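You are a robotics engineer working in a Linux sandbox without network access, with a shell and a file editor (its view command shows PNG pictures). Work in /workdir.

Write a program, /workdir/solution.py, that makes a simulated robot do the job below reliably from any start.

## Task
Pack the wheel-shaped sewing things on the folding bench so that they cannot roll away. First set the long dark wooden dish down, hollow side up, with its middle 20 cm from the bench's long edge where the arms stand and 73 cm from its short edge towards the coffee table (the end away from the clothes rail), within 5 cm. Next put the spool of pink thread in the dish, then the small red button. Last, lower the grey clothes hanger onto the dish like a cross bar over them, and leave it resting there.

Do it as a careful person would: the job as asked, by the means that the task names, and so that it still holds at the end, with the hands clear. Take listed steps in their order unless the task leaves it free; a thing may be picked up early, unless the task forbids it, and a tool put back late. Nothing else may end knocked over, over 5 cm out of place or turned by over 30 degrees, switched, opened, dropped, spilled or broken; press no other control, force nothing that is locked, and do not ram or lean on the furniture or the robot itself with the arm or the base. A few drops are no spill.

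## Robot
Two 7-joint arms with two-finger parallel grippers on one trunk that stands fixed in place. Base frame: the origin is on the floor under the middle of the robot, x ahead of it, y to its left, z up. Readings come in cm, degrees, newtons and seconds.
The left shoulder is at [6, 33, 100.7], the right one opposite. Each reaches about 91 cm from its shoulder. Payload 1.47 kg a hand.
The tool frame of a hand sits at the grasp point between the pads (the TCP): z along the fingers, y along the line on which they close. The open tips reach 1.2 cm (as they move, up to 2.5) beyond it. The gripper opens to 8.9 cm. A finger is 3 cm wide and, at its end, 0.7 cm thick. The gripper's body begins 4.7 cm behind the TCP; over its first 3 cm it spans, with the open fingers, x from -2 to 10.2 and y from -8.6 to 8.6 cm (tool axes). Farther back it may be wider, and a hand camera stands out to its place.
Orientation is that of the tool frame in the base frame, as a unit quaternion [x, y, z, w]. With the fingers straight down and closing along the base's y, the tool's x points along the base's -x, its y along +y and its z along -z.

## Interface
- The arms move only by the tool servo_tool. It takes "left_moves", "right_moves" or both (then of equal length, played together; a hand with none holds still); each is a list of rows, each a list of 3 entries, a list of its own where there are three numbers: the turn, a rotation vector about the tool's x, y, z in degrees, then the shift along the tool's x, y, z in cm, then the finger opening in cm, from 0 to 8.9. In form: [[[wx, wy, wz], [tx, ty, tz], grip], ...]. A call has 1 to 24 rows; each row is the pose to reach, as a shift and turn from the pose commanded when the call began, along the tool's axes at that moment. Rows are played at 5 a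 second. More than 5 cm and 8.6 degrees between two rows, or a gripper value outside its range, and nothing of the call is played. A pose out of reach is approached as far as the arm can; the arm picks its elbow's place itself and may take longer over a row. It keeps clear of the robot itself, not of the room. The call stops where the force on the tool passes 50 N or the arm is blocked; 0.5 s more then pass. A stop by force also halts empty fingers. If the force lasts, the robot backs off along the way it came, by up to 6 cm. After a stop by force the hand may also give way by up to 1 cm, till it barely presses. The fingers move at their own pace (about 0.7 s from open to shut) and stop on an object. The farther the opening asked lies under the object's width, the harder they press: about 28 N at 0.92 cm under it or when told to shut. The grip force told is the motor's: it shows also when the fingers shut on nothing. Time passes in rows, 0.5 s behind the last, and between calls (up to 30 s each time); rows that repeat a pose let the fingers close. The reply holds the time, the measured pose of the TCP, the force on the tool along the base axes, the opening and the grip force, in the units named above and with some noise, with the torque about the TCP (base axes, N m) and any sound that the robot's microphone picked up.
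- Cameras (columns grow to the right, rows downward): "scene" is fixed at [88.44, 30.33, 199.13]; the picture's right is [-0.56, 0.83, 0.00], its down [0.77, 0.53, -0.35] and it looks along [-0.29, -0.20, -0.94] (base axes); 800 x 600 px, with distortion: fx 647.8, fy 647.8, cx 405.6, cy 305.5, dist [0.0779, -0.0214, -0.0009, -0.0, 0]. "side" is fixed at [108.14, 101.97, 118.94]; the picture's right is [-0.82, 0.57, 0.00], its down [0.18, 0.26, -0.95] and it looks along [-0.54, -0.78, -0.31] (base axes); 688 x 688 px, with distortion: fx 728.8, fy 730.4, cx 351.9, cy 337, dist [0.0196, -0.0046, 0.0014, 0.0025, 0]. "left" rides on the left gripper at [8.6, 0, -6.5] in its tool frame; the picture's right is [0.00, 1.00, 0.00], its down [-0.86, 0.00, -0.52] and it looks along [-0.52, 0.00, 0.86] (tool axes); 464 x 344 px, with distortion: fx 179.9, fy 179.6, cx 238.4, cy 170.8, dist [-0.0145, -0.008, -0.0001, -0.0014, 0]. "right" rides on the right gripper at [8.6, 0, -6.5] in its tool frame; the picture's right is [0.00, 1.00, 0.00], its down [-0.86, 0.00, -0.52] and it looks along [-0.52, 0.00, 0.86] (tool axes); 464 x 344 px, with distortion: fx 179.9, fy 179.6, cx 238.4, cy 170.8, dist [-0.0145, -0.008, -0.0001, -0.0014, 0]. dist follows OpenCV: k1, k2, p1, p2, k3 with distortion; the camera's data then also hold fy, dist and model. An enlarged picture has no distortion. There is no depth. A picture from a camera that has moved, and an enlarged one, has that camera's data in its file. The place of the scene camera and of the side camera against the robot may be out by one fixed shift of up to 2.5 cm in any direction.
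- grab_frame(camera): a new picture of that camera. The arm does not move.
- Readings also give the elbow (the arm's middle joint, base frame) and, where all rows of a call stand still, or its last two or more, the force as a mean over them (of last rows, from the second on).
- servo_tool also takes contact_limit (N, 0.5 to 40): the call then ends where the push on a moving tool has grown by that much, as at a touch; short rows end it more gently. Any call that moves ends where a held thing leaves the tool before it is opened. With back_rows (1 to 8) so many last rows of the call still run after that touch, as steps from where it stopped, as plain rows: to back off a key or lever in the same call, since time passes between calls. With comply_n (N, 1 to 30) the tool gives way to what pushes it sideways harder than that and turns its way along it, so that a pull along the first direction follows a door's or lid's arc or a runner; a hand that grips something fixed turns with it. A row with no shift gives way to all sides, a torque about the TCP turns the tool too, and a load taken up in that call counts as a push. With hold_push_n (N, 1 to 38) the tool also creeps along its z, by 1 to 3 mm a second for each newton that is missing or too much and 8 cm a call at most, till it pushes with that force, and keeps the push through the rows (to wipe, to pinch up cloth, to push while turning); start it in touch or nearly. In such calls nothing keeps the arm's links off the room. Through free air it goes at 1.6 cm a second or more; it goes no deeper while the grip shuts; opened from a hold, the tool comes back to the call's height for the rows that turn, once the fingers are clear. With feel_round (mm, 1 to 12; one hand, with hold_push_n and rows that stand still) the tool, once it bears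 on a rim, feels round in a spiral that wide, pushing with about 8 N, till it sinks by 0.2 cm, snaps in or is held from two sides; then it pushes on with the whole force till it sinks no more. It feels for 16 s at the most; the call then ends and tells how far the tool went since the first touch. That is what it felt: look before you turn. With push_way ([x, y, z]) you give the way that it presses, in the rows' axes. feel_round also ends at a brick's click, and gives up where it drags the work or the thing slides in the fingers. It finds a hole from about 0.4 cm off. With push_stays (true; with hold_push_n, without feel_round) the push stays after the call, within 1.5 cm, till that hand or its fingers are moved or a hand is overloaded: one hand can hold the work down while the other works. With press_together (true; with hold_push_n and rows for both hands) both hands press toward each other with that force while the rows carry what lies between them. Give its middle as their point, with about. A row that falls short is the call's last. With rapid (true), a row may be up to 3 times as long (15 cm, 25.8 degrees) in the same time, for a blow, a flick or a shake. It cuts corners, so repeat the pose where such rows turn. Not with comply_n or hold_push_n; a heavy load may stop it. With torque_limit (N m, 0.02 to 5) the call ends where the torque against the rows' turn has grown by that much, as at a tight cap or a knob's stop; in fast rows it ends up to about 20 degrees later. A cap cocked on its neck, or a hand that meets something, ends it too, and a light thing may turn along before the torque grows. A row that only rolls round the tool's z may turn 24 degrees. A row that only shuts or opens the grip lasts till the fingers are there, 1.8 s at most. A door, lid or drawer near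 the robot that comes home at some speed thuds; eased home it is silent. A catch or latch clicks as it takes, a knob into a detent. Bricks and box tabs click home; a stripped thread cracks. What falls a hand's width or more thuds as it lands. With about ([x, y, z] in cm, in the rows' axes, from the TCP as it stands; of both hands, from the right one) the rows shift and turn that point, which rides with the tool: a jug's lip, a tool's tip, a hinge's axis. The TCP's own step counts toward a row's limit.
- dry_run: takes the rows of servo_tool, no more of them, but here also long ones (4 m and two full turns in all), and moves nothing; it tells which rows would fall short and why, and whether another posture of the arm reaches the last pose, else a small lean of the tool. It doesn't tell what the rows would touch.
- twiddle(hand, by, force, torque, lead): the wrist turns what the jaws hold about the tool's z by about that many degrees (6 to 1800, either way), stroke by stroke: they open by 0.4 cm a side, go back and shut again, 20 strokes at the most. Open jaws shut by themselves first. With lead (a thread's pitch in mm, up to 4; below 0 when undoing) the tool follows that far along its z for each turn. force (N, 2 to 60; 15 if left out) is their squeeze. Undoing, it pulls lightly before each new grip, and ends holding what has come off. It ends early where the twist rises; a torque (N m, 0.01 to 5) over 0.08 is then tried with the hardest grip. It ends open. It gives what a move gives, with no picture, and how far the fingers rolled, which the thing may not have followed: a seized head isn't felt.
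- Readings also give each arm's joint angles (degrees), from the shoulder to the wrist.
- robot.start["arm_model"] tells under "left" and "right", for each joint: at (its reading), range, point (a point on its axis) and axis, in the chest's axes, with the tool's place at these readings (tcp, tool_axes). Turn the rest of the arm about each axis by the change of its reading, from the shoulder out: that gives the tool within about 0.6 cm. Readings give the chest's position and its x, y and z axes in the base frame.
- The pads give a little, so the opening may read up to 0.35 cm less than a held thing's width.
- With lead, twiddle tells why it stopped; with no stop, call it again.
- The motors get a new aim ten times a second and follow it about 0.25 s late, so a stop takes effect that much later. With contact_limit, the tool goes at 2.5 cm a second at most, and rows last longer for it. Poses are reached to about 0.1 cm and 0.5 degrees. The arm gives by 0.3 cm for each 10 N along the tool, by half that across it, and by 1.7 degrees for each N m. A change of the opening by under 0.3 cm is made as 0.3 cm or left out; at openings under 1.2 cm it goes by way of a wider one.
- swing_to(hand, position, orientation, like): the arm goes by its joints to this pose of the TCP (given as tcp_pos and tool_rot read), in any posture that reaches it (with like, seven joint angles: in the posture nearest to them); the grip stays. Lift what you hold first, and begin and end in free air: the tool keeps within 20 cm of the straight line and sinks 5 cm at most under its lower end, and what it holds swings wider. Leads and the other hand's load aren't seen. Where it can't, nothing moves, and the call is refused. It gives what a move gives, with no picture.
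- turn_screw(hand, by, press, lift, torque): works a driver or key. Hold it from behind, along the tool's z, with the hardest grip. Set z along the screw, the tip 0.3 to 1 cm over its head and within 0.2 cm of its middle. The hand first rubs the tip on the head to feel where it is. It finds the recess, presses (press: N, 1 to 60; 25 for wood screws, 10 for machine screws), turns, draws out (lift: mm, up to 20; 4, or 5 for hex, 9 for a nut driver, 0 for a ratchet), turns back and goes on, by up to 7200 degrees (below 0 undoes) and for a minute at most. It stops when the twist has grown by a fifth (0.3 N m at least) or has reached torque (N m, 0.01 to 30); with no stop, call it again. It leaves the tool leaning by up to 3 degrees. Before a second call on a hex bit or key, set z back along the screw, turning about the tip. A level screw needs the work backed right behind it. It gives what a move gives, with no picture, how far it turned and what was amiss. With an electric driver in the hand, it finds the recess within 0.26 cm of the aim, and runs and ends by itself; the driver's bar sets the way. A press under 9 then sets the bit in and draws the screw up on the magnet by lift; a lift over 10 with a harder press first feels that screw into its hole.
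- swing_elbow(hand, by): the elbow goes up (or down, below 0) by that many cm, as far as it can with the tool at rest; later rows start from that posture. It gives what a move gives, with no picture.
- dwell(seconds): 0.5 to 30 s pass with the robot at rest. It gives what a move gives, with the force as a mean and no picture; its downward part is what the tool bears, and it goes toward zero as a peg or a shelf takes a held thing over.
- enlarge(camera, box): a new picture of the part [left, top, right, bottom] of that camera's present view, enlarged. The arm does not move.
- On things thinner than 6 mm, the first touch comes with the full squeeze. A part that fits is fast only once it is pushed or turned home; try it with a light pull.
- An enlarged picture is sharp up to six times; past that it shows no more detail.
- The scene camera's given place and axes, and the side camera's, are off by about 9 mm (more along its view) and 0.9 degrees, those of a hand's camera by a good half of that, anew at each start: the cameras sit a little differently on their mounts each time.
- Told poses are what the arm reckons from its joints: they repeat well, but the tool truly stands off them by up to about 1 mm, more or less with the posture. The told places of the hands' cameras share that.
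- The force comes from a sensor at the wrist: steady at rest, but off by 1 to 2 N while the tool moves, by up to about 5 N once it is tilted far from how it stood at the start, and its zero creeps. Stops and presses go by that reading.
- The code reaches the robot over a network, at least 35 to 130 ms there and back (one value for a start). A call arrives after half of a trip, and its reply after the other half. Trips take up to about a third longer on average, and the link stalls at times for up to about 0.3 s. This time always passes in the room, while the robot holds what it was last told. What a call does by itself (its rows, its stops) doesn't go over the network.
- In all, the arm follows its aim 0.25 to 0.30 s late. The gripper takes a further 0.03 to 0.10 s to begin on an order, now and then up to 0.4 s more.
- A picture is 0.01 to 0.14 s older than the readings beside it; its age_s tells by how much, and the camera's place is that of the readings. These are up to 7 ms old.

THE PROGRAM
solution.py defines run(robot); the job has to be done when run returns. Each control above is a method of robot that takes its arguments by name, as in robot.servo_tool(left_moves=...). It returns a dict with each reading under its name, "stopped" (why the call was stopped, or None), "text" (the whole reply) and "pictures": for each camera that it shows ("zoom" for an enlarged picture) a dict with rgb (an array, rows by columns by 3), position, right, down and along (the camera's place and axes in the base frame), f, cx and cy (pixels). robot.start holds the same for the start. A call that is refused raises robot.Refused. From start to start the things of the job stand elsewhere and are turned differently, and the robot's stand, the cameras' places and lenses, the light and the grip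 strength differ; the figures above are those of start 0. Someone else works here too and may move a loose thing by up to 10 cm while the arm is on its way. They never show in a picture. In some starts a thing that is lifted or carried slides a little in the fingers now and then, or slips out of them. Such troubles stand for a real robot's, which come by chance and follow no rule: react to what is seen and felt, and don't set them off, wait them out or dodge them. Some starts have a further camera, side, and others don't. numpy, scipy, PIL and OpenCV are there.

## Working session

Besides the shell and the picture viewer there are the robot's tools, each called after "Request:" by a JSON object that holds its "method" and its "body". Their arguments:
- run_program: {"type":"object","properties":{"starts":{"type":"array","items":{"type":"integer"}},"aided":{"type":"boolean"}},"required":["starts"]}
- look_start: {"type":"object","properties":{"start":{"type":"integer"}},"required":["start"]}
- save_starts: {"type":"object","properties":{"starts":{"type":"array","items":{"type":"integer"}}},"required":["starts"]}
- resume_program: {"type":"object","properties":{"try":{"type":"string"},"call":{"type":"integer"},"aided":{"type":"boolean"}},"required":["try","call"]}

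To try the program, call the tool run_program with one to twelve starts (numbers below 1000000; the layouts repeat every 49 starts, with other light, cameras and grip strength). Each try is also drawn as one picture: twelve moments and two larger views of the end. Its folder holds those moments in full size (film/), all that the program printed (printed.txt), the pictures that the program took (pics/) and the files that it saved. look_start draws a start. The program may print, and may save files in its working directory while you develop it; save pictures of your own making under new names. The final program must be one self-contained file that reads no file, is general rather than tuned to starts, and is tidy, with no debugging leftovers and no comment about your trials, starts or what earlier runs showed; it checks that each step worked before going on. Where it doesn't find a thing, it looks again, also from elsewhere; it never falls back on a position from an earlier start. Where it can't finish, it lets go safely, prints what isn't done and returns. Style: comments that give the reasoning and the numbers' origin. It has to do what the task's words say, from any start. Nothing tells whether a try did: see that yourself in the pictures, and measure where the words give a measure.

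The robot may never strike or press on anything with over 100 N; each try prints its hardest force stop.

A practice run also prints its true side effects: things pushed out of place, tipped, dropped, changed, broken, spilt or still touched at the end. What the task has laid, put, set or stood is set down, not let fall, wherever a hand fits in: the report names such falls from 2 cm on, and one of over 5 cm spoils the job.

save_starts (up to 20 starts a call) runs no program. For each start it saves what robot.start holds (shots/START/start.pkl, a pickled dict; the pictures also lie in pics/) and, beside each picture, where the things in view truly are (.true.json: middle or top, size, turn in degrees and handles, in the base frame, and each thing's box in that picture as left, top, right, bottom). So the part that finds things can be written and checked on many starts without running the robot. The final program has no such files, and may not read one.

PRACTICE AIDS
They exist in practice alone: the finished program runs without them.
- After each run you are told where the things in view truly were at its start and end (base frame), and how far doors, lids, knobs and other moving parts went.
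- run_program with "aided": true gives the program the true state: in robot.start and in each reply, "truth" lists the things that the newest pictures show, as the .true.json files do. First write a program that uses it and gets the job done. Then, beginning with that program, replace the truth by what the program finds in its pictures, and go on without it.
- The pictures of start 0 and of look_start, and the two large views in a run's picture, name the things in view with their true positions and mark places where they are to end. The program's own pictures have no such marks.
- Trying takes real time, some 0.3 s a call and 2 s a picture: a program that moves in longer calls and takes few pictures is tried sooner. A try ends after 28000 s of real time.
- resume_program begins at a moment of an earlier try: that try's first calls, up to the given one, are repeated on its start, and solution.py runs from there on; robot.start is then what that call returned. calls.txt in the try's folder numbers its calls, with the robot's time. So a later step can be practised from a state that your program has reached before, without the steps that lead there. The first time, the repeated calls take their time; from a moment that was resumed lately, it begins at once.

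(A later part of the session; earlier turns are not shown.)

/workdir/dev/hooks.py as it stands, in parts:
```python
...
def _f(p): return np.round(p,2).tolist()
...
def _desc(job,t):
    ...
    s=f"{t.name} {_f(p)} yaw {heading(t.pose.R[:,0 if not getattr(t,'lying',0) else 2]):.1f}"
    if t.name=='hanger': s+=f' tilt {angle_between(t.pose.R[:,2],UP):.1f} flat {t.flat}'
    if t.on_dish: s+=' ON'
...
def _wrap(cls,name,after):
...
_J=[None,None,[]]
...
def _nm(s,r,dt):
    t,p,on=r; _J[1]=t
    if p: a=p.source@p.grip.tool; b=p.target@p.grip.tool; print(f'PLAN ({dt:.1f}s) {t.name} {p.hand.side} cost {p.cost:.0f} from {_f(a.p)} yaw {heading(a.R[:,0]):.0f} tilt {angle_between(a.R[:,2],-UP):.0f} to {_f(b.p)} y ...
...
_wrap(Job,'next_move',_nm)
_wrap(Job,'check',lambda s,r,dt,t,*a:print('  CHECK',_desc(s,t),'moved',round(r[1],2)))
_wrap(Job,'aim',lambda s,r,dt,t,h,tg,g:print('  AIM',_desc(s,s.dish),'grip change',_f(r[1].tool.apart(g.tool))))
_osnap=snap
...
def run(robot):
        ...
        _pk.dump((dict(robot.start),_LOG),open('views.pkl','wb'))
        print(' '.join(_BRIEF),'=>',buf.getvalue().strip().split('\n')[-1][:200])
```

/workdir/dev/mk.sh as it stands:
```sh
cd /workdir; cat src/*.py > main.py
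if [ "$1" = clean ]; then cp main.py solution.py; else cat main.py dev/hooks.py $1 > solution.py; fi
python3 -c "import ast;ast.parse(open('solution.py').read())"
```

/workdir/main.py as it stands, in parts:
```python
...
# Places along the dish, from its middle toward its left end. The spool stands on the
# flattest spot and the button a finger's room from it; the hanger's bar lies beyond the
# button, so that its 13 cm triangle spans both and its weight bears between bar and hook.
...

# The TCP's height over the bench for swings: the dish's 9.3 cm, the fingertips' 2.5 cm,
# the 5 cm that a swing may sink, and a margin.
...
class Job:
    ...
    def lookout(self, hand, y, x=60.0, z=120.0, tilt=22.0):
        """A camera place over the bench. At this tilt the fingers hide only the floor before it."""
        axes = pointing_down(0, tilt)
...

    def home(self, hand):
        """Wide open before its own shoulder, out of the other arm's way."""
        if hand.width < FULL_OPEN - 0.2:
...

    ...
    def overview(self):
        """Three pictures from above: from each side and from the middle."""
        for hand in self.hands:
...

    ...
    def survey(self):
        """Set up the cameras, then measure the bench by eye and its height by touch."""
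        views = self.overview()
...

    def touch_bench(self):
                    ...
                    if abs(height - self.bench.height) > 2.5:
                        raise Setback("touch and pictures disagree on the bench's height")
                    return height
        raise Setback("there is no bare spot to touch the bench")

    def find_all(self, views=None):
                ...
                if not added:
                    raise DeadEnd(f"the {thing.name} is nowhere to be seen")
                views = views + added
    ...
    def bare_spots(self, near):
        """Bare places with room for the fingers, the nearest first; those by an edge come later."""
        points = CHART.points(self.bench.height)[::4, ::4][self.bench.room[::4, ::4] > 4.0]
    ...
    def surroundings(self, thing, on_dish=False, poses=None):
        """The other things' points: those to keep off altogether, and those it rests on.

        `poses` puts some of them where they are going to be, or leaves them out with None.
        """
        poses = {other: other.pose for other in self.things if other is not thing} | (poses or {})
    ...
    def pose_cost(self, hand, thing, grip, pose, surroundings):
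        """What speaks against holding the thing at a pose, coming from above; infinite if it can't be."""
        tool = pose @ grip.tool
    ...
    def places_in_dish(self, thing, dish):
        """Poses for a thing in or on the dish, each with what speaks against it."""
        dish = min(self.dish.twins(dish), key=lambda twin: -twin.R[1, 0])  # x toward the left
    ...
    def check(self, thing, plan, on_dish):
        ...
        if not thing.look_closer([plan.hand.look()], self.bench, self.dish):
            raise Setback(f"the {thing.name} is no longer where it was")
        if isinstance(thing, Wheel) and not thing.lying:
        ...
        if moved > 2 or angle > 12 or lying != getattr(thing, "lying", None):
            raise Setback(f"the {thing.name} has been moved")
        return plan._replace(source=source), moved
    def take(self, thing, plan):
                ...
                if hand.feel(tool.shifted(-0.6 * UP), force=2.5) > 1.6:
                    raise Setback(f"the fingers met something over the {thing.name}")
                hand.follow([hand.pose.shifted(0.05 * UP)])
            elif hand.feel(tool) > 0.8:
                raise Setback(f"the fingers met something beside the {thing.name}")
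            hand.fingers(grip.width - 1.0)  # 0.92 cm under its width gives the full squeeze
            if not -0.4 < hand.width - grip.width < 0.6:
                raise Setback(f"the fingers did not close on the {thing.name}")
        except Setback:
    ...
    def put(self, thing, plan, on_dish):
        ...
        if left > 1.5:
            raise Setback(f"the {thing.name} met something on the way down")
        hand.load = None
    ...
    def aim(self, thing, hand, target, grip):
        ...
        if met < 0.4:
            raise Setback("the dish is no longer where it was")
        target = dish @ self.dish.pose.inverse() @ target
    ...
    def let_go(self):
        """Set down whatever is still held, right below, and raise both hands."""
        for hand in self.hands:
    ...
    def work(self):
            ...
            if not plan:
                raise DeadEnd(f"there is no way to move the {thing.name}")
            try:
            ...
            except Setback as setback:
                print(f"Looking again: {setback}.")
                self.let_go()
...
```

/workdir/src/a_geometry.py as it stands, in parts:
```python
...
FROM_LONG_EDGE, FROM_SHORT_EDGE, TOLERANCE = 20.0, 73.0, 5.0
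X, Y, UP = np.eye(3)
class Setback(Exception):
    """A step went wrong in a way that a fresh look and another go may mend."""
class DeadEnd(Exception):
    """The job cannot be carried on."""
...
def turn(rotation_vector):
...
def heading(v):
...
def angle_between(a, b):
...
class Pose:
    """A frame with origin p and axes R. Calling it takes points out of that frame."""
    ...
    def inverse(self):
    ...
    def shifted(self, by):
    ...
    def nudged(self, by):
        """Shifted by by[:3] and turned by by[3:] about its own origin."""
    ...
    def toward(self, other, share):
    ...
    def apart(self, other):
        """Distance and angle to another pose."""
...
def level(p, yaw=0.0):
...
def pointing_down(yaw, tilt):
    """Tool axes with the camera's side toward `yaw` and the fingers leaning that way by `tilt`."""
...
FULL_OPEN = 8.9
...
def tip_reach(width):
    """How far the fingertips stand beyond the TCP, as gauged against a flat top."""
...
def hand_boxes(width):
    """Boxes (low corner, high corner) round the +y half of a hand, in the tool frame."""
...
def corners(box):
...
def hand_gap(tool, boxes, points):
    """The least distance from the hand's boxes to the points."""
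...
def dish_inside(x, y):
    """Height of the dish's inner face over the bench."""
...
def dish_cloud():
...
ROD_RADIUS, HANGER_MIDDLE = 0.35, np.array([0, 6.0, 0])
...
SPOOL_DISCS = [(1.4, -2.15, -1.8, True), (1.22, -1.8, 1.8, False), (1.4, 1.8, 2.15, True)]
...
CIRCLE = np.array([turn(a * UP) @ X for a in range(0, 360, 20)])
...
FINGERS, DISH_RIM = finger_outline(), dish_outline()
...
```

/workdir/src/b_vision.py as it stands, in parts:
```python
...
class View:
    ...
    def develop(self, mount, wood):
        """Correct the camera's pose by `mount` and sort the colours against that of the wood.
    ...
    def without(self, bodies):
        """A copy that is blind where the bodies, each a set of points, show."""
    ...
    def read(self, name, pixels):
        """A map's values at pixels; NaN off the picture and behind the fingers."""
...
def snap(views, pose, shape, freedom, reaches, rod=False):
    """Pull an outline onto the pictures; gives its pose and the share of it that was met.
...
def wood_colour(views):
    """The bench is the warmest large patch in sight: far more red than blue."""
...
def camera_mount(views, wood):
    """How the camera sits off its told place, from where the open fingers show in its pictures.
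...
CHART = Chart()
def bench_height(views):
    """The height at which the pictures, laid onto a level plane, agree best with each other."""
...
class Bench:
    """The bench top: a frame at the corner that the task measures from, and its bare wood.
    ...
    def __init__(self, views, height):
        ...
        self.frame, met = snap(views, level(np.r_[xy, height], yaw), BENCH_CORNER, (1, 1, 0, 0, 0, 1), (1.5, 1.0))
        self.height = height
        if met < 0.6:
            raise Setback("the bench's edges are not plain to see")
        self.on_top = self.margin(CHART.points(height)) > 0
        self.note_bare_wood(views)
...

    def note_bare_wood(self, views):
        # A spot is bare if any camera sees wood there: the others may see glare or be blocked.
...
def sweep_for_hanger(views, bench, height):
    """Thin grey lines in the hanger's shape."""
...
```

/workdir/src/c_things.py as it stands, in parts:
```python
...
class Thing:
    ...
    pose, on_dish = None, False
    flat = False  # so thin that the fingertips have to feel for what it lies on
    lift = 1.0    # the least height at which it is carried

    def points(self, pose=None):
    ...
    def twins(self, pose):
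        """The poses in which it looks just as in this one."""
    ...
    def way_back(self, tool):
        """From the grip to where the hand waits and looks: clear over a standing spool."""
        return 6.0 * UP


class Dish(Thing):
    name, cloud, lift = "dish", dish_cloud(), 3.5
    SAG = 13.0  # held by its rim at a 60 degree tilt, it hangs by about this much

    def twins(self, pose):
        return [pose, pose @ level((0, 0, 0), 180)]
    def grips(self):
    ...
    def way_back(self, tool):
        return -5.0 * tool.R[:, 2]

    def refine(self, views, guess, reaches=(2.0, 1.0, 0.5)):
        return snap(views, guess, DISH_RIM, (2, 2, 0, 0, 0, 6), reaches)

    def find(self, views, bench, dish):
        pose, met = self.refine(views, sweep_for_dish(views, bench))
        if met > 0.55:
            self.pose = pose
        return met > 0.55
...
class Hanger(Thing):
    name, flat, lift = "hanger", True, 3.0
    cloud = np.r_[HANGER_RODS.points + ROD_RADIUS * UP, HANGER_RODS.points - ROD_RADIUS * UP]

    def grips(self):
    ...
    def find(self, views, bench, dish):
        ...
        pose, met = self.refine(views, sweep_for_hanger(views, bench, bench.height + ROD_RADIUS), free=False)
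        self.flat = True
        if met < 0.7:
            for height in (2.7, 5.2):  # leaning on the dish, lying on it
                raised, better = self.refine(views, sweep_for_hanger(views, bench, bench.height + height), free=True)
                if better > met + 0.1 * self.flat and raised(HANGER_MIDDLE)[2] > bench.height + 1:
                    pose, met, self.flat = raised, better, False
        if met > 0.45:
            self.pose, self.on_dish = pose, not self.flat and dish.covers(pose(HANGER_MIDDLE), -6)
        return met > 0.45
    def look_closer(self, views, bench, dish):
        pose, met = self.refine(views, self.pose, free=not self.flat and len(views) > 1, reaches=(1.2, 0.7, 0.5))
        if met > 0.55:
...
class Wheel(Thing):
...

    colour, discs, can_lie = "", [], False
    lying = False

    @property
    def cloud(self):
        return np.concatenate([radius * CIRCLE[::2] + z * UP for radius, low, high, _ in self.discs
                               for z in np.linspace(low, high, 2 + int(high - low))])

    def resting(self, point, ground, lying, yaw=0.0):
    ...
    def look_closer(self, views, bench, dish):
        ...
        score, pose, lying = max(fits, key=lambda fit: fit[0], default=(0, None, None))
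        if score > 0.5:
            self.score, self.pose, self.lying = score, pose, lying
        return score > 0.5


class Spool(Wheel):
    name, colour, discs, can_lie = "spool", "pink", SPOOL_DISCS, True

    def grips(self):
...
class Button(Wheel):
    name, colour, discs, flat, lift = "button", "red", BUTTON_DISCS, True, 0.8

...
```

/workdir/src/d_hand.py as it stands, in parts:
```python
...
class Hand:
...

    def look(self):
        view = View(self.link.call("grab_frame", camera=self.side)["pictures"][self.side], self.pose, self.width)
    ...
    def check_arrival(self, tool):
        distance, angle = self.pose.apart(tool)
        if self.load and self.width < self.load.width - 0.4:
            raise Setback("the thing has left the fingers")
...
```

View /workdir/pics/o.png

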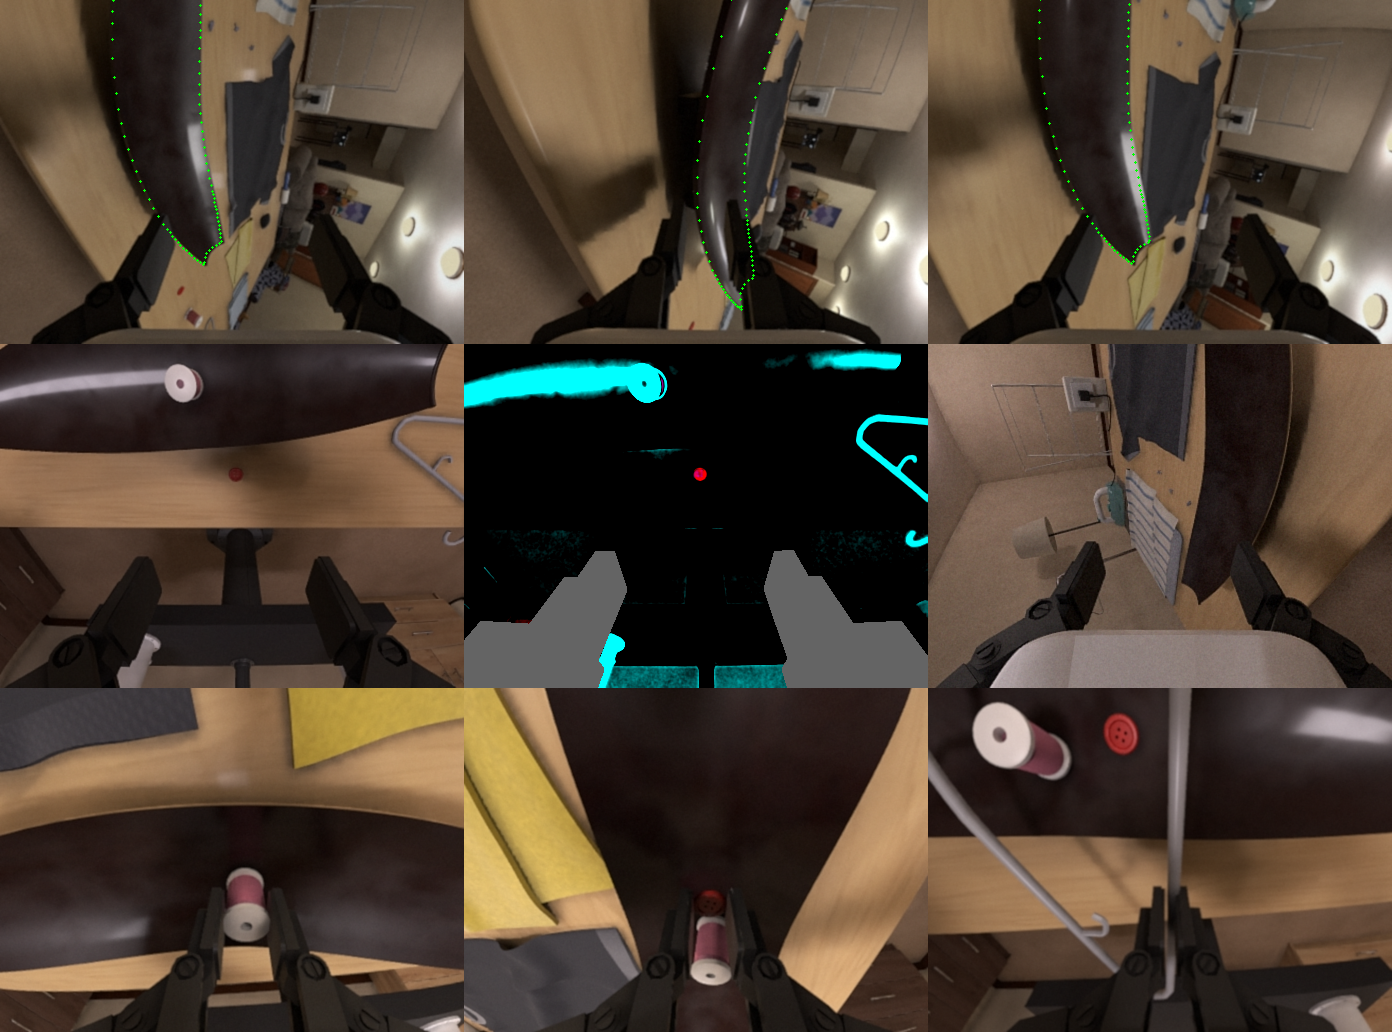

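```bash
cd /workdir && python3 - <<'E'
s=open('src/c_things.py').read()
s=s.replace('''    flat = False  # so thin that the fingertips have to feel for what it lies on
    lift = 1.0    # the least height at which it is carried
''','''    lying = False  # on its side
    thin = False   # so thin that the fingertips have to feel for what it lies on
    lift = 1.0     # the least height at which it is carried
    margin = 1.5   # kept from other things on the way
    slide = 1.5    # how much lower it can come to hang and still be in the fingers
''')
s=s.replace('''        return 6.0 * UP


class Dish''','''        return 6.0 * UP

    def carried(self, tool):
        """The tool's pose in the thing's frame once it hangs in the fingers."""
        return tool


class Dish''')
s=s.replace('''    name, cloud, lift = "dish", dish_cloud(), 3.5
    SAG = 13.0  # held by its rim at a 60 degree tilt, it hangs by about this much
''','''    name, cloud, lift, margin = "dish", dish_cloud(), 3.5, 2.0
''')
s=s.replace('''        return -5.0 * tool.R[:, 2]

    def refine(self, views, guess, reaches=(2.0, 1.0, 0.5)):
        return snap(views, guess, DISH_RIM, (2, 2, 0, 0, 0, 6), reaches)
''','''        return -5.0 * tool.R[:, 2]

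    def carried(self, tool):
        """Its weight turns the wall into line with the pads, 73 degrees from the vertical."""
        return tool.nudged(np.r_[0, 0, 0, (73 - angle_between(tool.R[:, 2], -UP)) * X])

    def refine(self, views, guess):
        return snap(views, guess, DISH_RIM, (2, 2, 0, 0, 0, 6), (2.0, 1.0, 0.5))
''')
s=s.replace('''    name, flat, lift = "hanger", True, 3.0
''','''    name, thin, lift, margin = "hanger", True, 5.0, 3.0  # long and light, it may sag at an end
    raised = False  # not flat on the bench
''')
s=s.replace('''        self.flat = True
        if met < 0.7:''','''        self.raised = False
        if met < 0.7:''')
s=s.replace('''                raised, better = self.refine(views, sweep_for_hanger(views, bench, bench.height + height), free=True)
                if better > met + 0.1 * self.flat and raised(HANGER_MIDDLE)[2] > bench.height + 1:
                    pose, met, self.flat = raised, better, False
''','''                higher, better = self.refine(views, sweep_for_hanger(views, bench, bench.height + height), free=True)
                if better > met + 0.1 * (not self.raised) and higher(HANGER_MIDDLE)[2] > bench.height + 0.7:
                    pose, met, self.raised = higher, better, True
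''')
s=s.replace("pose, not self.flat and dish.covers(pose(HANGER_MIDDLE), -6)","pose, self.raised and any(dish.covers(point) for point in self.points(pose))")
s=s.replace("free=not self.flat and len(views) > 1,","free=self.raised,")
s=s.replace('''    colour, discs, can_lie = "", [], False
    lying = False
''','''    colour, discs, can_lie = "", [], False
''')
s=s.replace('''        if score > 0.5:
            self.score, self.pose, self.lying = score, pose, lying
        return score > 0.5
''','''        if score > 0.4:
            self.score, self.pose, self.lying = score, pose, lying
        return score > 0.4
''')
s=s.replace('''    name, colour, discs, can_lie = "spool", "pink", SPOOL_DISCS, True
''','''    name, colour, discs, can_lie, slide, margin = "spool", "pink", SPOOL_DISCS, True, 3.5, 2.5
''')
s=s.replace('name, colour, discs, flat, lift = "button"','name, colour, discs, thin, lift = "button"')
open('src/c_things.py','w').write(s)

s=open('src/d_hand.py').read()
s=s.replace('''    def look(self):''','''    @property
    def holding(self):
        return self.load is not None and self.width > self.load.width - 0.4

    def look(self):''')
s=s.replace("if self.load and self.width < self.load.width - 0.4:","if self.load and not self.holding:")
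open('src/d_hand.py','w').write(s)
E
cat > src/e_job.py <<'E'
# ------------------------------------------------------------------ the job

# One move: the hand, its grip, the thing's pose where it is taken and where it is left, and
# whether that is on the dish.
Plan = namedtuple("Plan", "cost hand grip source target on_dish")

# Places along the dish, from its middle toward its left end. The spool stands on the
# flattest spot and the button a finger's room from it; the hanger's bar lies beyond the
# button, so that its 13 cm triangle spans both and its weight bears between bar and hook.
SPOOL_AT, BUTTON_AT, BAR_AT = 0.0, -5.2, -8.5

# The TCP's height over the bench for swings: the dish's 9.3 cm, the fingertips' 2.5 cm,
# the 5 cm that a swing may sink, and a margin.
SWING_HEIGHT = 20.0

# Seven moves do the job where all is in each other's way; the rest is for setbacks.
ROUNDS = 24


class Job:
    def __init__(self, robot):
        self.link = Link(robot)
        self.left, self.right = self.hands = Hand(self.link, "left"), Hand(self.link, "right")
        self.dish, self.spool, self.button, self.hanger = self.things = Dish(), Spool(), Button(), Hanger()
        self.bench = self.goal = self.hanger_place = None
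        self.failed = []  # tool poses at which a move came to nothing

    def other(self, hand):
        return self.right if hand is self.left else self.left

    # ---- looking

    def lookout(self, hand, y, x=60.0, z=120.0, tilt=22.0):
        """A camera place over the bench. At this tilt the fingers hide only the floor before it."""
        axes = pointing_down(0, tilt)
        camera = (hand.first_view.tool.inverse() @ hand.first_view.told).p
        return hand.within_reach(Pose(np.array([x, y, z]) - axes @ camera, axes))

    def home(self, hand):
        """Wide open before its own shoulder, out of the other arm's way."""
        if hand.width < FULL_OPEN - 0.2:
            hand.fingers(FULL_OPEN)
        hand.swing(self.lookout(hand, hand.shoulder[1] + 5 * hand.sign))

    def look_from(self, hand, *place):
        hand.swing(self.lookout(hand, *place))
        view = hand.look()
        self.home(hand)
        return view

    def overview(self):
        """Three pictures from above: from each side and from the middle."""
        for hand in self.hands:
            self.home(hand)
        return [self.left.look(), self.right.look(), self.look_from(self.right, 0.0)]

    def more_views(self, views):
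        """The views, and then ever more: from farther out, from low before the bench, from the ends."""
        yield views
        for place in ((12.0, 72.0, 112.0, 15.0), (15.0, 42.0, 106.0, 55.0), (58.0, 55.0, 115.0, 25.0)):
            views += [self.look_from(hand, hand.sign * place[0], *place[1:]) for hand in self.hands]
            yield views

    def survey(self):
        """Set up the cameras, then measure the bench by eye and its height by touch."""
        views = self.overview()
        for hand, own in ((self.left, views[:1]), (self.right, views[1:])):
            own = own + [hand.first_view]
            hand.wood = wood_colour(own)
            hand.mount = camera_mount(own, hand.wood)
            for view in own:
                view.develop(hand.mount, hand.wood)
        for _ in self.more_views(views):
            self.bench = Bench(views, bench_height(views + [hand.first_view for hand in self.hands]))
            if self.bench.plain:
                break
        else:
            raise DeadEnd("the bench's edges are nowhere plain to see")
        self.find_all(views)
        self.hanger_place = self.hanger.pose
        self.bench = Bench(views, self.touch_bench())
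        self.goal = self.bench.frame @ level((FROM_LONG_EDGE, FROM_SHORT_EDGE, 0), 90)

    def touch_bench(self):
        obstacles = np.concatenate([thing.points() for thing in self.things])
        boxes = hand_boxes(3.0)
        for point in self.bare_spots(np.array([self.bench.frame.p[0] + 10, -10, 0])):
            for hand in self.hands:
                tool = Pose(point + tip_reach(3.0) * UP, pointing_down(heading(point - hand.shoulder), 0))
                if hand.strain(tool) < 5 and min(hand_gap(tool.shifted(z * UP), boxes, obstacles) for z in (0, 5)) > 4:
                    hand.swing(self.aloft(hand, tool))
                    hand.opening = 3.0
                    hand.follow([tool.shifted(5 * UP)])
                    hand.feel(tool.shifted(-4 * UP), force=3.0)
                    height = hand.pose.p[2] - tip_reach(hand.width)
                    self.withdraw(hand, 6 * UP)
                    if abs(height - self.bench.height) > 2.5:
                        raise Setback("touch and pictures disagree on the bench's height")
                    return height
        raise Setback("there is no bare spot to touch the bench")

    def views_for(self, thing, views):
        """The thread is near the button in colour, so the spool is blanked out while that is sought."""
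        return [view.without([self.spool.points()]) for view in views] if thing is self.button else views

    def find_all(self, views):
        more = self.more_views(views)
        next(more)
        for thing in self.things:
            while not thing.find(self.views_for(thing, views), self.bench, self.dish):
                if not next(more, None):
                    raise DeadEnd(f"the {thing.name} is nowhere to be seen")
        self.bench.note_bare_wood(views)

    def bare_spots(self, near):
        """Bare places with room for the fingers, the nearest first; those by an edge come later."""
        points = CHART.points(self.bench.height)[::4, ::4][self.bench.room[::4, ::4] > 4.0]
        cost = np.linalg.norm((points - near)[:, :2], axis=1) + 2 * np.maximum(0, 9 - self.bench.margin(points))
        return points[np.argsort(cost)]

    # ---- planning a move

    def aloft(self, hand, tool):
        return hand.within_reach(Pose(np.r_[tool.p[:2], max(tool.p[2], self.bench.height + SWING_HEIGHT)], tool.R))

    def surroundings(self, thing, on_dish=False, poses=None):
        """The other things' points: those to keep off altogether, and those it rests on.

        `poses` puts some of them where they are going to be, or leaves them out with None.
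        """
        poses = {other: other.pose for other in self.things if other is not thing} | (poses or {})
        clouds = {other: other.points(pose) for other, pose in poses.items() if pose}
        under = clouds.pop(self.dish) if on_dish else np.empty((0, 3))
        return np.concatenate([np.empty((0, 3)), *clouds.values()]), under

    def pose_cost(self, hand, thing, grip, pose, surroundings):
        """What speaks against holding the thing at a pose, coming from above; infinite if it can't be."""
        tool = pose @ grip.tool
        waiting = tool.shifted(thing.way_back(tool))
        cost = max(hand.strain(tool), hand.strain(waiting))
        if cost == np.inf:
            return cost
        boxes = hand_boxes(grip.opening)
        if tool(corners(boxes[-1]))[:, 2].min() < self.bench.height + 2.5:  # the camera, over cloth
            return np.inf
        loose, under = (points[np.linalg.norm(points - tool.p, axis=1) < 20] for points in surroundings)
        aloft = self.aloft(hand, waiting)
        path = [tool, tool.shifted((waiting.p - tool.p) / 2), waiting, waiting.shifted((aloft.p - waiting.p) / 3)]
        gap = min(min(hand_gap(at, boxes, loose) for at in path), hand_gap(tool, boxes[2:], under))
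        if gap < 0.3:
            return np.inf
        tried = sum(np.all(np.less(tool.apart(failed), (2, 25))) for failed in self.failed)
        return cost + 10 * max(0, 2.5 - gap) + 80 * max(0, 0.9 - gap) + 20 * tried

    def grip_cost(self, thing, grip, pose):
        """A fingertip that comes down on laundry would pinch that up too."""
        tip = (pose @ grip.tool)(tip_reach(grip.width) * UP)
        on_laundry = thing.thin and self.bench.is_covered(tip) and not self.dish.covers(tip, -2)
        return grip.cost + 60 * on_laundry

    def plan(self, thing, targets=None, on_dish=False, source=None, poses=None):
        """The easiest way to take a thing and leave it in one of the (cost, pose) targets, or None."""
        at_source = self.surroundings(thing, thing.on_dish and not source, poses)
        at_target = self.surroundings(thing, on_dish, poses)
        best = Plan(np.inf, None, None, None, None, on_dish)
        for grip in sorted(thing.grips(), key=lambda grip: grip.cost):
            for hand in self.hands:
                if grip.cost >= best.cost:
                    break
                takes = [(self.pose_cost(hand, thing, grip, pose, at_source), pose)
                         for pose in thing.twins(source or thing.pose)]
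                cost, taken = min(takes, key=lambda entry: entry[0])
                cost += self.grip_cost(thing, grip, taken)
                if targets is None and cost < best.cost:
                    best = Plan(cost, hand, grip, taken, None, on_dish)
                for extra, target in targets or []:
                    # Past 150 degrees the short way round may lead through the last joint's stop.
                    if cost + extra < best.cost and (angle := taken.apart(target)[1]) < 150:
                        total = cost + extra + 0.05 * angle + self.pose_cost(hand, thing, grip, target, at_target)
                        if total < best.cost:
                            best = Plan(total, hand, grip, taken, target, on_dish)
        return best if best.hand else None

    def bench_plan(self, thing, pose, poses=None):
        return self.plan(thing, [(0, twin) for twin in thing.twins(pose)], poses=poses)

    def packing_plan(self, thing, source=None, poses=None):
        """Into or onto the dish, with the dish where it is or where `poses` has it."""
        dish = (poses or {}).get(self.dish, self.dish.pose)
        return self.plan(thing, self.places_in_dish(thing, dish), True, source, poses)

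    def places_in_dish(self, thing, dish):
        """Poses for a thing in or on the dish, each with what speaks against it."""
        dish = min(self.dish.twins(dish), key=lambda twin: -twin.R[1, 0])  # x toward the left
        spool, button = dish.inverse()([self.spool.pose.p, self.button.pose.p])[:, 0]
        if thing is self.hanger:
            # Crosswise, its bar on both rims and its hook on the rising floor, which leaves it level.
            way = 1 if spool > button - 1.5 else -1
            bar = np.clip(spool - way * SPOOL_AT, -2.5, 2.5) + way * BAR_AT
            return [(0, dish @ level((bar, 0, dish_inside(bar, 7.0) + ROD_RADIUS), -90 * way))]
        along = SPOOL_AT
        if thing is self.button:
            spool = spool if self.spool.on_dish else SPOOL_AT
            along = spool + BUTTON_AT * (1 if spool > -2 else -1) * (1.15 if self.spool.lying else 1)
        rest = dish @ thing.resting(along * X, dish_inside(along, 1.0), thing.lying)
        places = [(0, twin) for twin in thing.twins(rest)]
        if thing is self.button:
            # It may be put down aslant, a little higher, where the arm needs that to reach.
            places += [(0.7 * tilt, twin.shifted(0.015 * tilt * UP) @ Pose(R=turn(-tilt * Y)))
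                       for tilt in (10, 20, 30) for _, twin in places]
        return places

    def route(self, thing, grip, start, end, poses=None):
        """Tool poses from one place of a thing to another, and by how much to lift each.

        The lifts are as low as what lies in between allows, so that a slip is a short fall.
        """
        obstacles, held = self.surroundings(thing, poses=poses)[0], thing.carried(grip.tool)
        tree, boxes, load = cKDTree(obstacles), hand_boxes(grip.width), held.inverse()(thing.cloud)
        start, end = start @ held, end @ held
        distance, angle = start.apart(end)
        count = int(max(distance / 1.5, angle / 4)) + 2
        tools = [start.toward(end, share) for share in np.linspace(0, 1, count)]

        def blocked(tool):
            near = tree.query(tool(load), distance_upper_bound=thing.margin)[0].min() < np.inf
            return near or hand_gap(tool, boxes, obstacles[tree.query_ball_point(tool.p, 20)]) < 1.5

        lifts = np.array([next((lift + 0.5 for lift in np.arange(14, thing.lift, -0.5) if blocked(tool.shifted(lift * UP))),
                               thing.lift) for tool in tools])
        steps_apart = np.maximum(abs(np.arange(count) - np.arange(count)[:, None]) - 1, 0)
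        return tools, (lifts - steps_apart).max(1)  # rise ahead of time, by 1 cm a step

    # ---- clearing the way

    def clear_of_dish(self, points, dish):
        """The least distance, seen from above, from points to the dish at a pose."""
        return cKDTree(self.dish.points(dish)[:, :2]).query(np.atleast_2d(points)[:, :2])[0].min()

    def in_the_way(self, wheel, pose, slack=12.0):
        """Whether spool or button, at this pose, hinders the dish's move or is hard to pack afterwards."""
        other = self.button if wheel is self.spool else self.spool
        placed = self.dish_placed()
        dish = self.dish.pose if placed else self.goal
        if self.clear_of_dish(pose.p, dish) < 4.0 - slack / 10:
            return True
        then = {self.dish: dish, other: None}
        take = self.plan(wheel, source=pose, poses=then)
        if not take or take.cost > 15 + 2 * slack or not self.packing_plan(wheel, pose, then):
            return True
        free = None if placed else self.bench_plan(self.dish, dish, {other: None, wheel: None})
        if not free:
            return False
        now = {other: None, wheel: pose}
        plan = self.bench_plan(self.dish, dish, now)
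        return (not plan or plan.cost > free.cost + 1 + slack
                or self.route(self.dish, plan.grip, plan.source, plan.target, now)[1].max() > 4 + slack / 12)

    def stuck(self, wheel):
        """Whether it lies so near the dish that the fingers cannot get at it."""
        if wheel.on_dish or self.clear_of_dish(wheel.pose.p, self.dish.pose) > 8:
            return False
        now, freed = self.plan(wheel), self.plan(wheel, poses={self.dish: None})
        return freed is not None and (not now or now.cost > freed.cost + 45)

    def parking_plan(self, thing):
        """To a place on the bench where it is out of the way, or None."""
        if not self.plan(thing):
            return None
        if thing is self.hanger:
            places = [self.hanger_place]
        elif thing is self.dish:
            # To the left along the bare strip of the bench.
            places = (self.goal @ Pose((along, 2, 0)) for along in range(15, 55, 5))
            places = (pose for pose in places if self.clear_of_dish([self.spool.pose.p, self.button.pose.p], pose) > 7)
        else:
            others = cKDTree(self.surroundings(thing)[0][:, :2])
            places = (thing.resting(point, self.bench.height, thing.lying, heading(self.goal.R[:, 0]))
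                      for point in self.bare_spots(thing.pose.p)[:400] if others.query(point[:2])[0] > 4.5)
            places = (pose for pose in places if not self.in_the_way(thing, pose, slack=0))
        return next(filter(None, (self.bench_plan(thing, pose) for pose in places)), None)

    # ---- moving things

    def withdraw(self, hand, by):
        hand.follow([hand.pose.shifted(by)], pace=1.5)
        hand.follow([self.aloft(hand, hand.pose)])

    def transfer(self, thing, plan):
        try:
            plan = self.approach(thing, plan)
            self.take(thing, plan)
            self.put(thing, plan)
        except Setback:
            self.failed.append(plan.source @ plan.grip.tool)
            if plan.hand.holding:
                self.put(thing, plan._replace(target=plan.source, on_dish=False))
            raise

    def approach(self, thing, plan):
        """Go to wait just before the thing, and see that it lies where the plan has it."""
        hand, other = plan.hand, self.other(plan.hand)
        self.home(other)
        if thing is self.dish:
            hand.swing(self.lookout(hand, thing.pose.p[1], thing.pose.p[0] - 1, self.bench.height + 33, 25))
            plan = self.check(thing, plan, [hand.look()])
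        tool = plan.source @ plan.grip.tool
        waiting = tool.shifted(thing.way_back(tool))
        hand.swing(self.aloft(hand, waiting))
        hand.opening = plan.grip.opening
        hand.follow([waiting], pace=2.0)
        if thing is self.dish:
            # From this low the dish's rim is dark on dark, so the other hand looks from above.
            self.check(thing, plan, [self.look_from(other, thing.pose.p[1] + 32 * other.sign)])
            return plan
        # A raised hanger has no known height, which takes a second view.
        views = [hand.look()] + ([other.look()] if thing is self.hanger and thing.raised else [])
        return self.check(thing, plan, views)

    def check(self, thing, plan, views):
        """The plan for where the thing shows now; a setback unless that is near where it was."""
        lying = thing.lying
        if not thing.look_closer(self.views_for(thing, views), self.bench, self.dish):
            raise Setback(f"the {thing.name} is no longer where it was")
        if isinstance(thing, Wheel) and not thing.lying:
            source = Pose(thing.pose.p, plan.source.R)
        else:
            source = min(thing.twins(thing.pose), key=lambda twin: twin.apart(plan.source)[1])
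        moved, angle = (source @ plan.grip.tool).apart(plan.source @ plan.grip.tool)
        if moved > 2 or angle > (25 if lying else 10) or lying != thing.lying:
            raise Setback(f"the {thing.name} has been moved")
        return plan._replace(source=source)

    def take(self, thing, plan):
        hand, grip = plan.hand, plan.grip
        tool = plan.source @ grip.tool
        hand.follow([tool.shifted(thing.way_back(tool))], pace=1.0)
        try:
            if thing.thin:
                # Down until the fingertips touch what it lies on, then just off that again.
                if hand.feel(tool.shifted(-1.0 * UP), force=2.5) > 2.0:
                    raise Setback(f"the fingers met something over the {thing.name}")
                hand.follow([hand.pose.shifted(0.05 * UP)])
            elif hand.feel(tool) > 0.8:
                raise Setback(f"the fingers met something beside the {thing.name}")
            hand.fingers(grip.width - 1.0)  # 0.92 cm under its width gives the full squeeze
            if not -0.4 < hand.width - grip.width < 0.6:
                raise Setback(f"the fingers did not close on the {thing.name}")
        except Setback:
            hand.fingers(grip.opening)
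            self.withdraw(hand, thing.way_back(tool))
            raise
        hand.load = grip._replace(tool=plan.source.inverse() @ hand.pose, width=min(hand.width, grip.width))

    def put(self, thing, plan):
        hand, target = plan.hand, plan.target
        start = hand.pose @ hand.load.tool.inverse()
        if thing is self.hanger and start.p[2] < self.bench.height + 1:
            start = self.draw_out(hand, start)
        tools, lifts = self.route(thing, hand.load, start, target)
        # The route's lifts count from a thing at rest, which it no longer is on the way back.
        raised = np.linspace(start.p[2] - plan.source.p[2], 0, len(tools))
        route = [tool.shifted(max(lift - by, 0) * UP) for tool, lift, by in zip(tools, lifts, raised)]
        hand.follow(route[:1], pace=1.0)
        hand.follow(route[1:], pace=2.0)
        if plan.on_dish:
            target = self.aim(thing, hand, target)
        tool = target @ hand.load.tool
        above = Pose(np.r_[tool.p[:2], max(hand.pose.p[2], tool.p[2] + thing.lift)], tool.R)
        hand.follow([above], pace=1.0)
        if thing is self.dish:
            early = hand.feel(tool, force=12.0)  # enough to rock it down onto both ends of its skids
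        else:
            early = hand.feel(tool.shifted(-1.5 * UP), force=1.5, pace=0.2) - 1.5
        if early > thing.slide:
            hand.follow([above], pace=1.0)
            raise Setback(f"the {thing.name} met something on the way down")
        opening, hand.load = hand.load.opening, None
        hand.fingers(opening - 0.5 * thing.thin)
        self.withdraw(hand, thing.way_back(hand.pose))

    def draw_out(self, hand, hanger):
        """Draw the hanger out from under the dish's overhang, the shortest way that keeps it on the bench."""
        points = self.hanger.points(hanger)
        for shift in (distance * way for distance in range(16) for way in CIRCLE[::2]):
            if self.clear_of_dish(points + shift, self.dish.pose) > 2 and self.bench.margin(hanger(HANGER_MIDDLE) + shift) > 4:
                if shift.any():
                    hand.follow([hand.pose.shifted(0.7 * UP), hand.pose.shifted(0.7 * UP + shift)], pace=1.0)
                return hanger.shifted(shift)
        return hanger

    def aim(self, thing, hand, target):
        """Over the dish, see where exactly it is and how the hanger sits in the fingers."""
        views, before = [hand.look(), self.other(hand).look()], self.dish.pose
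        dish, met = self.dish.refine(views, before)
        if met < 0.4 or dish.apart(before)[0] > 2.5:
            raise Setback("the dish is no longer where it was")
        if thing is self.hanger:
            held, met = thing.refine(views, hand.pose @ hand.load.tool.inverse(), free=True)
            if met > 0.45:
                hand.load = hand.load._replace(tool=held.inverse() @ hand.pose)
        return dish @ before.inverse() @ target

    def let_go(self):
        """Set down whatever is still held, right below, and raise both hands."""
        for hand in self.hands if self.bench else []:
            try:
                tilted = angle_between(hand.pose.R[:, 2], -UP) > 40
                if hand.holding:
                    opening, hand.load = hand.load.opening, None
                    hand.feel(Pose(np.r_[hand.pose.p[:2], self.bench.height + 2], hand.pose.R), force=5.0)
                    hand.fingers(opening)
                hand.load = None
                if hand.pose.p[2] < self.bench.height + SWING_HEIGHT - 1:
                    self.withdraw(hand, -5 * hand.pose.R[:, 2] if tilted else 5 * UP)
            except Setback as setback:
                print(f"While letting go: {setback}.")

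    # ---- deciding

    def dish_placed(self):
        """While it is empty, half the tolerance is asked; later all but the cameras' error."""
        limit = TOLERANCE - 0.8 if self.spool.on_dish else TOLERANCE / 2
        return np.linalg.norm((self.dish.pose.p - self.goal.p)[:2]) < limit

    def hanger_rests(self):
        """Across the dish and clear of the bench, with spool and button under its span."""
        pose = self.hanger.pose
        under = pose.inverse()([self.spool.pose.p, self.button.pose.p])
        return (self.hanger.on_dish and self.dish.covers(pose(HANGER_MIDDLE), 2)
                and abs(pose.R[:, 0] @ self.dish.pose.R[:, 0]) < 0.5
                and self.hanger.points()[:, 2].min() > self.bench.height + 1.5
                and np.all((under[:, 1] > -1) & (under[:, 1] < 15)))

    def still_to_place(self):
        """The things that are not where the task wants them, in the task's order."""
        if not self.goal:
            return list(self.things)
        placed = self.dish_placed(), self.spool.on_dish, self.button.on_dish, self.hanger_rests()
        return [thing for thing, is_placed in zip(self.things, placed) if not is_placed]

    def next_move(self):
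        """The thing to move next, and how."""
        wheels = self.spool, self.button
        stuck = [wheel for wheel in wheels if self.stuck(wheel)]
        thing = self.dish if stuck else self.still_to_place()[0]
        # What got onto the dish before its turn comes off again, the topmost first.
        for later in self.things[:self.things.index(thing):-1]:
            if later.on_dish:
                return later, self.parking_plan(later)
        if thing is not self.dish:
            return thing, self.packing_plan(thing) or self.parking_plan(thing)
        hindering = [wheel for wheel in wheels if self.in_the_way(wheel, wheel.pose)]
        for wheel in hindering:
            if wheel not in stuck and (plan := self.parking_plan(wheel)):
                return wheel, plan
        if any(wheel in hindering or self.dish_placed() for wheel in stuck):
            return thing, self.parking_plan(thing)
        return thing, self.bench_plan(thing, self.goal)

    def work(self):
        for _ in range(ROUNDS):
            try:
                if not self.goal:
                    self.survey()
                self.find_all(self.overview())
                if not self.still_to_place():
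                    return
                thing, plan = self.next_move()
                if not plan:
                    raise DeadEnd(f"there is no way to move the {thing.name}")
                self.transfer(thing, plan)
            except Setback as setback:
                print(f"Looking again: {setback}.")
                self.let_go()
        raise DeadEnd("there were too many setbacks")


def run(robot):
    job = Job(robot)
    try:
        job.work()
        print("Done: the dish is at its place with spool and button in it and the hanger across.")
    except DeadEnd as reason:
        job.let_go()
        print(f"Stopped, for {reason}. Not in place:", ", ".join(thing.name for thing in job.still_to_place()))
E
python3 - <<'E'
s=open('/workdir/src/b_vision.py').read()
s=s.replace('''        self.height = height
        if met < 0.6:
            raise Setback("the bench's edges are not plain to see")
''','''        self.height, self.plain = height, met > 0.6
''')
s=s.replace('''    def note_bare_wood(self''','''    def is_covered(self, point):
        """Whether something broad lies within 2 cm, a finger's reach from its middle."""
        return self.covered[np.linalg.norm(CHART.xy - point[:2], axis=-1) < 2].any()

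    def note_bare_wood(self''')
open('/workdir/src/b_vision.py','w').write(s)
s=open('/workdir/dev/hooks.py').read()
s=s.replace("flat {t.flat}","raised {t.raised}").replace("t,p,on=r; _J[1]=t","t,p=r; _J[1]=t; on=p and (p.on_dish or (t is s.dish and p.target.apart(s.goal)[0]<1))")
s=s.replace("print('  CHECK',_desc(s,t),'moved',round(r[1],2))","print('  CHECK',_desc(s,t))")
s=s.replace("""_wrap(Job,'aim',lambda s,r,dt,t,h,tg,g:print('  AIM',_desc(s,s.dish),'grip change',_f(r[1].tool.apart(g.tool))))""",
"""_oa=Job.aim
def _aim(s,t,h,tg):
    g=h.load; r=_oa(s,t,h,tg); print('  AIM shift',_f(r.p-tg.p),'grip change',_f(h.load.tool.apart(g.tool))); return r
Job.aim=_aim""")
s=s.replace("[-1][:200])","[-1].split(':')[0][:200])")
open('/workdir/dev/hooks.py','w').write(s)
E
sh dev/mk.sh
cat > dev/sim.py <<'E'
# offline planner test on the true layouts
import sys; sys.path.insert(0,'/workdir/dev')
from off import *
import json,time
class B(Bench):
    def __init__(s,X0,Y0):
        s.height=76.; s.frame=level((X0-13,Y0-66,76)); s.on_top=s.margin(CHART.points(76))>0; s.X0=X0
    def upd(s,job):
        bare=s.on_top&(CHART.xy[...,0]<s.X0+14); s.covered=s.on_top&~bare
        t=cKDTree(np.concatenate([t.points() for t in job.things])[:,:2])
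        bare&=t.query(CHART.xy)[0]>0.9
        s.room=ndimage.distance_transform_edt(bare)*.5
def make(s):
    st=pickle.load(open(f'/workdir/shots/{s}/start.pkl','rb')); T={}
    for f in glob.glob(f'/workdir/shots/{s}/pics/*.true.json'):
        for t in json.load(open(f))['things']: T[t['name']]=t
    class R: pass
    r=R(); r.start=st; job=Job(r)
    X0,Y0=T['front of the bench']['top'][:2]; job.bench=B(X0,Y0)
    job.goal=level((X0+7,Y0+7,76),90)
    job.dish.pose=level(T['wooden dish']['centre'][:2]+[76],T['wooden dish']['yaw'])
    job.spool.pose=level(T['thread spool']['centre']); job.button.pose=level(T['button']['centre'])
    job.hanger_place=job.hanger.pose=level((X0-13+17.9,Y0-40,76.35),90)
    return job
def play(job,rng=None):
    out=[]
    for i in range(12):
        job.bench.upd(job)
        if not job.still_to_place(): break
        t0=time.time(); t,p=job.next_move()
        if not p: out.append('DEAD '+t.name); break
        lift=job.route(t,p.grip,p.source,p.target)[1].max()
        a,b=p.source@p.grip.tool,p.target@p.grip.tool
        on=p.on_dish or (t is job.dish and p.target.apart(job.goal)[0]<1)
        out.append(f"{t.name[0].upper() if on else t.name[0]}{p.hand.side[0]}:{p.cost:.0f},t{angle_between(a.R[:,2],-UP):.0f}/{angle_between(b.R[:,2],-UP):.0f},l{lift:.0f}"+(f',{time.time()-t0:.0f}s' if time.time()-t0>3 else ''))
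        t.pose=p.target if not isinstance(t,Wheel) else Pose(p.target.p); t.on_dish=p.on_dish
        if rng is not None: t.pose=t.pose.shifted(np.r_[rng.normal(0,.3 if t is not job.dish else .6,2),0])
    return out
if __name__=='__main__':
    rng=np.random.default_rng(0)
    for s in map(int,sys.argv[1:]) if sys.argv[1:] else range(36):
        job=make(s); print(s,f'X{job.bench.X0:.0f}',' '.join(play(job,rng)),flush=True)
E
time python3 dev/sim.py
```

```text
0 X65 sl:1,t0/0,l2 bl:3,t0/0,l1 Dl:11,t60/60,l4 Sl:9,t5/5,l7 Bl:42,t0/10,l6 Hr:20,t0/0,l12
1 X60 sl:3,t0/0,l3 Dl:11,t60/60,l4 dl:13,t60/60,l4 Dl:13,t60/60,l4 dl:13,t60/60,l4 Dl:13,t60/60,l4 dl:13,t60/60,l4 Dl:13,t60/60,l4 dl:13,t60/60,l4 Dl:13,t60/60,l4 dl:13,t60/60,l4 Dl:13,t60/60,l4
2 X60 Dl:23,t60/60,l4 Sl:13,t0/0,l7 Br:9,t0/0,l6 Hr:17,t0/0,l12
3 X60 bl:1,t0/0,l1 Dl:22,t60/60,l4 Sl:3,t5/5,l6 Bl:19,t0/0,l7 Hr:20,t0/0,l12
4 X65 sr:22,t10/10,l3 bl:16,t0/0,l1 Dr:6,t60/60,l4 Sr:11,t20/20,l8 Br:28,t0/10,l6 Hr:20,t0/0,l12
5 X65 sl:2,t0/0,l1 Dr:17,t60/60,l4 Sl:8,t10/10,l7 Br:26,t0/20,l4 Hr:20,t0/0,l12
6 X65 sl:5,t0/0,l3 Dl:18,t60/60,l4 Sl:9,t15/15,l8 Br:36,t0/20,l6 Hr:20,t0/0,l12
7 X70 sr:11,t20/20,l1 Dl:13,t60/60,l4 Sl:15,t25/25,l9 Br:39,t0/30,l6 Hr:34,t0/0,l12
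8 X60 sr:1,t0/0,l1 Dl:21,t60/60,l4 Sr:16,t20/20,l9 Bl:9,t0/0,l6 Hr:18,t0/0,l12
9 X60 sr:1,t0/0,l1 Dl:13,t60/60,l4 Sr:15,t25/25,l10 Br:23,t0/0,l6 Hr:18,t0/0,l12
10 X65 sl:1,t0/0,l1 Dl:12,t60/60,l4 Sl:8,t10/10,l6 Bl:44,t0/30,l6 Hr:20,t0/0,l12
11 X60 br:21,t5/5,l1 Dl:12,t60/60,l4 Sr:11,t5/5,l7 Br:18,t0/0,l6 Hr:17,t0/0,l12
12 X65 sr:3,t5/5,l1 bl:17,t5/5,l1 Dl:11,t60/60,l4 Sl:8,t10/10,l7 Bl:38,t0/10,l6 Hr:20,t0/0,l12
13 X70 br:48,t15/15,l1 Dl:12,t60/60,l4 Sl:8,t15/15,l6 Br:45,t0/30,l6 Hr:32,t0/0,l12
14 X65 sr:2,t0/0,l1 bl:26,t0/0,l1 Dl:14,t60/60,l4 Sl:6,t5/5,l7 Bl:43,t0/10,l6 Hr:20,t0/0,l12
15 X60 sr:1,t0/0,l1 Dl:14,t60/60,l4 Sr:10,t15/15,l8 Bl:10,t0/0,l6 Hr:19,t0/0,l12
16 X60 sl:11,t5/5,l1 Dl:13,t60/60,l4 Sl:4,t5/5,l6 Bl:16,t0/0,l6 Hr:18,t0/0,l12
17 X65 sl:1,t0/0,l1 Dl:13,t60/60,l4 Sr:8,t15/15,l6 Bl:47,t0/30,l6 Hr:20,t0/0,l12
18 X60 sr:9,t0/0,l3 bl:12,t0/0,l1 Dr:8,t60/60,l4 Sl:4,t5/5,l6 Bl:19,t0/0,l6 Hr:18,t0/0,l12
19 X65 bl:23,t5/5,l1 Dl:12,t60/60,l4 Sl:5,t5/5,l6 Bl:34,t0/10,l8 Hr:20,t0/0,l12
20 X65 sr:6,t10/10,l1 Dr:12,t60/60,l4 Sr:11,t20/20,l8 Br:36,t0/20,l6 Hr:20,t0/0,l12
21 X65 sr:21,t35/35,l10 br:47,t10/10,l1 Dr:6,t60/60,l4 Sr:14,t25/25,l10 Bl:36,t0/10,l6 Hr:20,t0/0,l12
22 X65 sr:2,t0/0,l1 bl:23,t0/0,l6 Dr:10,t60/60,l4 Sl:15,t5/5,l8 Br:37,t0/10,l7 Hr:20,t0/0,l12
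23 X65 Dl:11,t60/60,l4 Sl:6,t10/10,l6 Bl:31,t0/10,l6 Hr:20,t0/0,l12
24 X70 br:35,t10/10,l1 Dr:9,t60/60,l4 Sl:11,t20/20,l6 Br:44,t0/20,l6 hr:17,t0/0,l5 hr:16,t0/0,l5 hr:16,t0/0,l5 hr:17,t0/0,l5 Hr:39,t5/5,l12
25 X65 Dl:23,t60/60,l4 Sl:4,t5/5,l6 Bl:35,t0/10,l5 Hr:20,t0/0,l12
26 X65 sr:4,t5/5,l1 br:25,t5/5,l1 Dl:13,t60/60,l4 Sl:11,t15/15,l8 Bl:34,t0/0,l9 Hr:20,t0/0,l12
27 X70 sr:8,t15/15,l1 bl:43,t5/5,l3 Dl:13,t60/60,l4 Sl:9,t15/15,l8 Bl:54,t0/30,l6 Hr:32,t0/0,l12
28 X60 sr:5,t5/5,l1 bl:14,t0/0,l1 Dl:13,t60/60,l4 Sl:5,t5/5,l7 Bl:23,t0/0,l6 Hr:20,t0/0,l12
29 X70 sl:15,t25/25,l1 bl:18,t5/5,l1 Dl:12,t60/60,l4 Sl:11,t15/15,l6 Bl:54,t0/30,l6 Hr:32,t0/0,l12
30 X65 br:1,t0/0,l1 Dl:13,t60/60,l4 Sl:6,t10/10,l6 Br:40,t0/10,l7 Hr:20,t0/0,l12
31 X65 Dr:6,t60/60,l4 Sl:11,t10/10,l6 Br:28,t0/20,l6 Hr:20,t0/0,l12
32 X70 sr:14,t25/25,l1 bl:6,t0/0,l1 Dl:14,t60/60,l4 Sl:10,t15/15,l7 Bl:53,t0/30,l5 Hr:32,t0/0,l12
33 X70 sr:8,t10/10,l1 br:75,t20/20,l2 Dl:13,t60/60,l4 Sl:11,t20/20,l6 Br:62,t10/30,l6 hr:17,t0/0,l5 hr:17,t0/0,l5 hr:16,t0/0,l5 hr:16,t0/0,l5 hr:16,t0/0,l5 hr:16,t0/0,l5 hr:16,t0/0,l5
34 X65 sr:4,t0/0,l1 br:6,t0/0,l6 Dl:13,t60/60,l4 Sl:12,t15/15,l6 Br:34,t0/10,l6 Hr:20,t0/0,l12
35 X60 br:5,t0/0,l6 Dl:14,t60/60,l4 Sr:7,t10/10,l8 Br:23,t0/0,l8 Hr:17,t0/0,l12
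real	1m36.572s
user	1m36.514s
sys	0m0.116s
```

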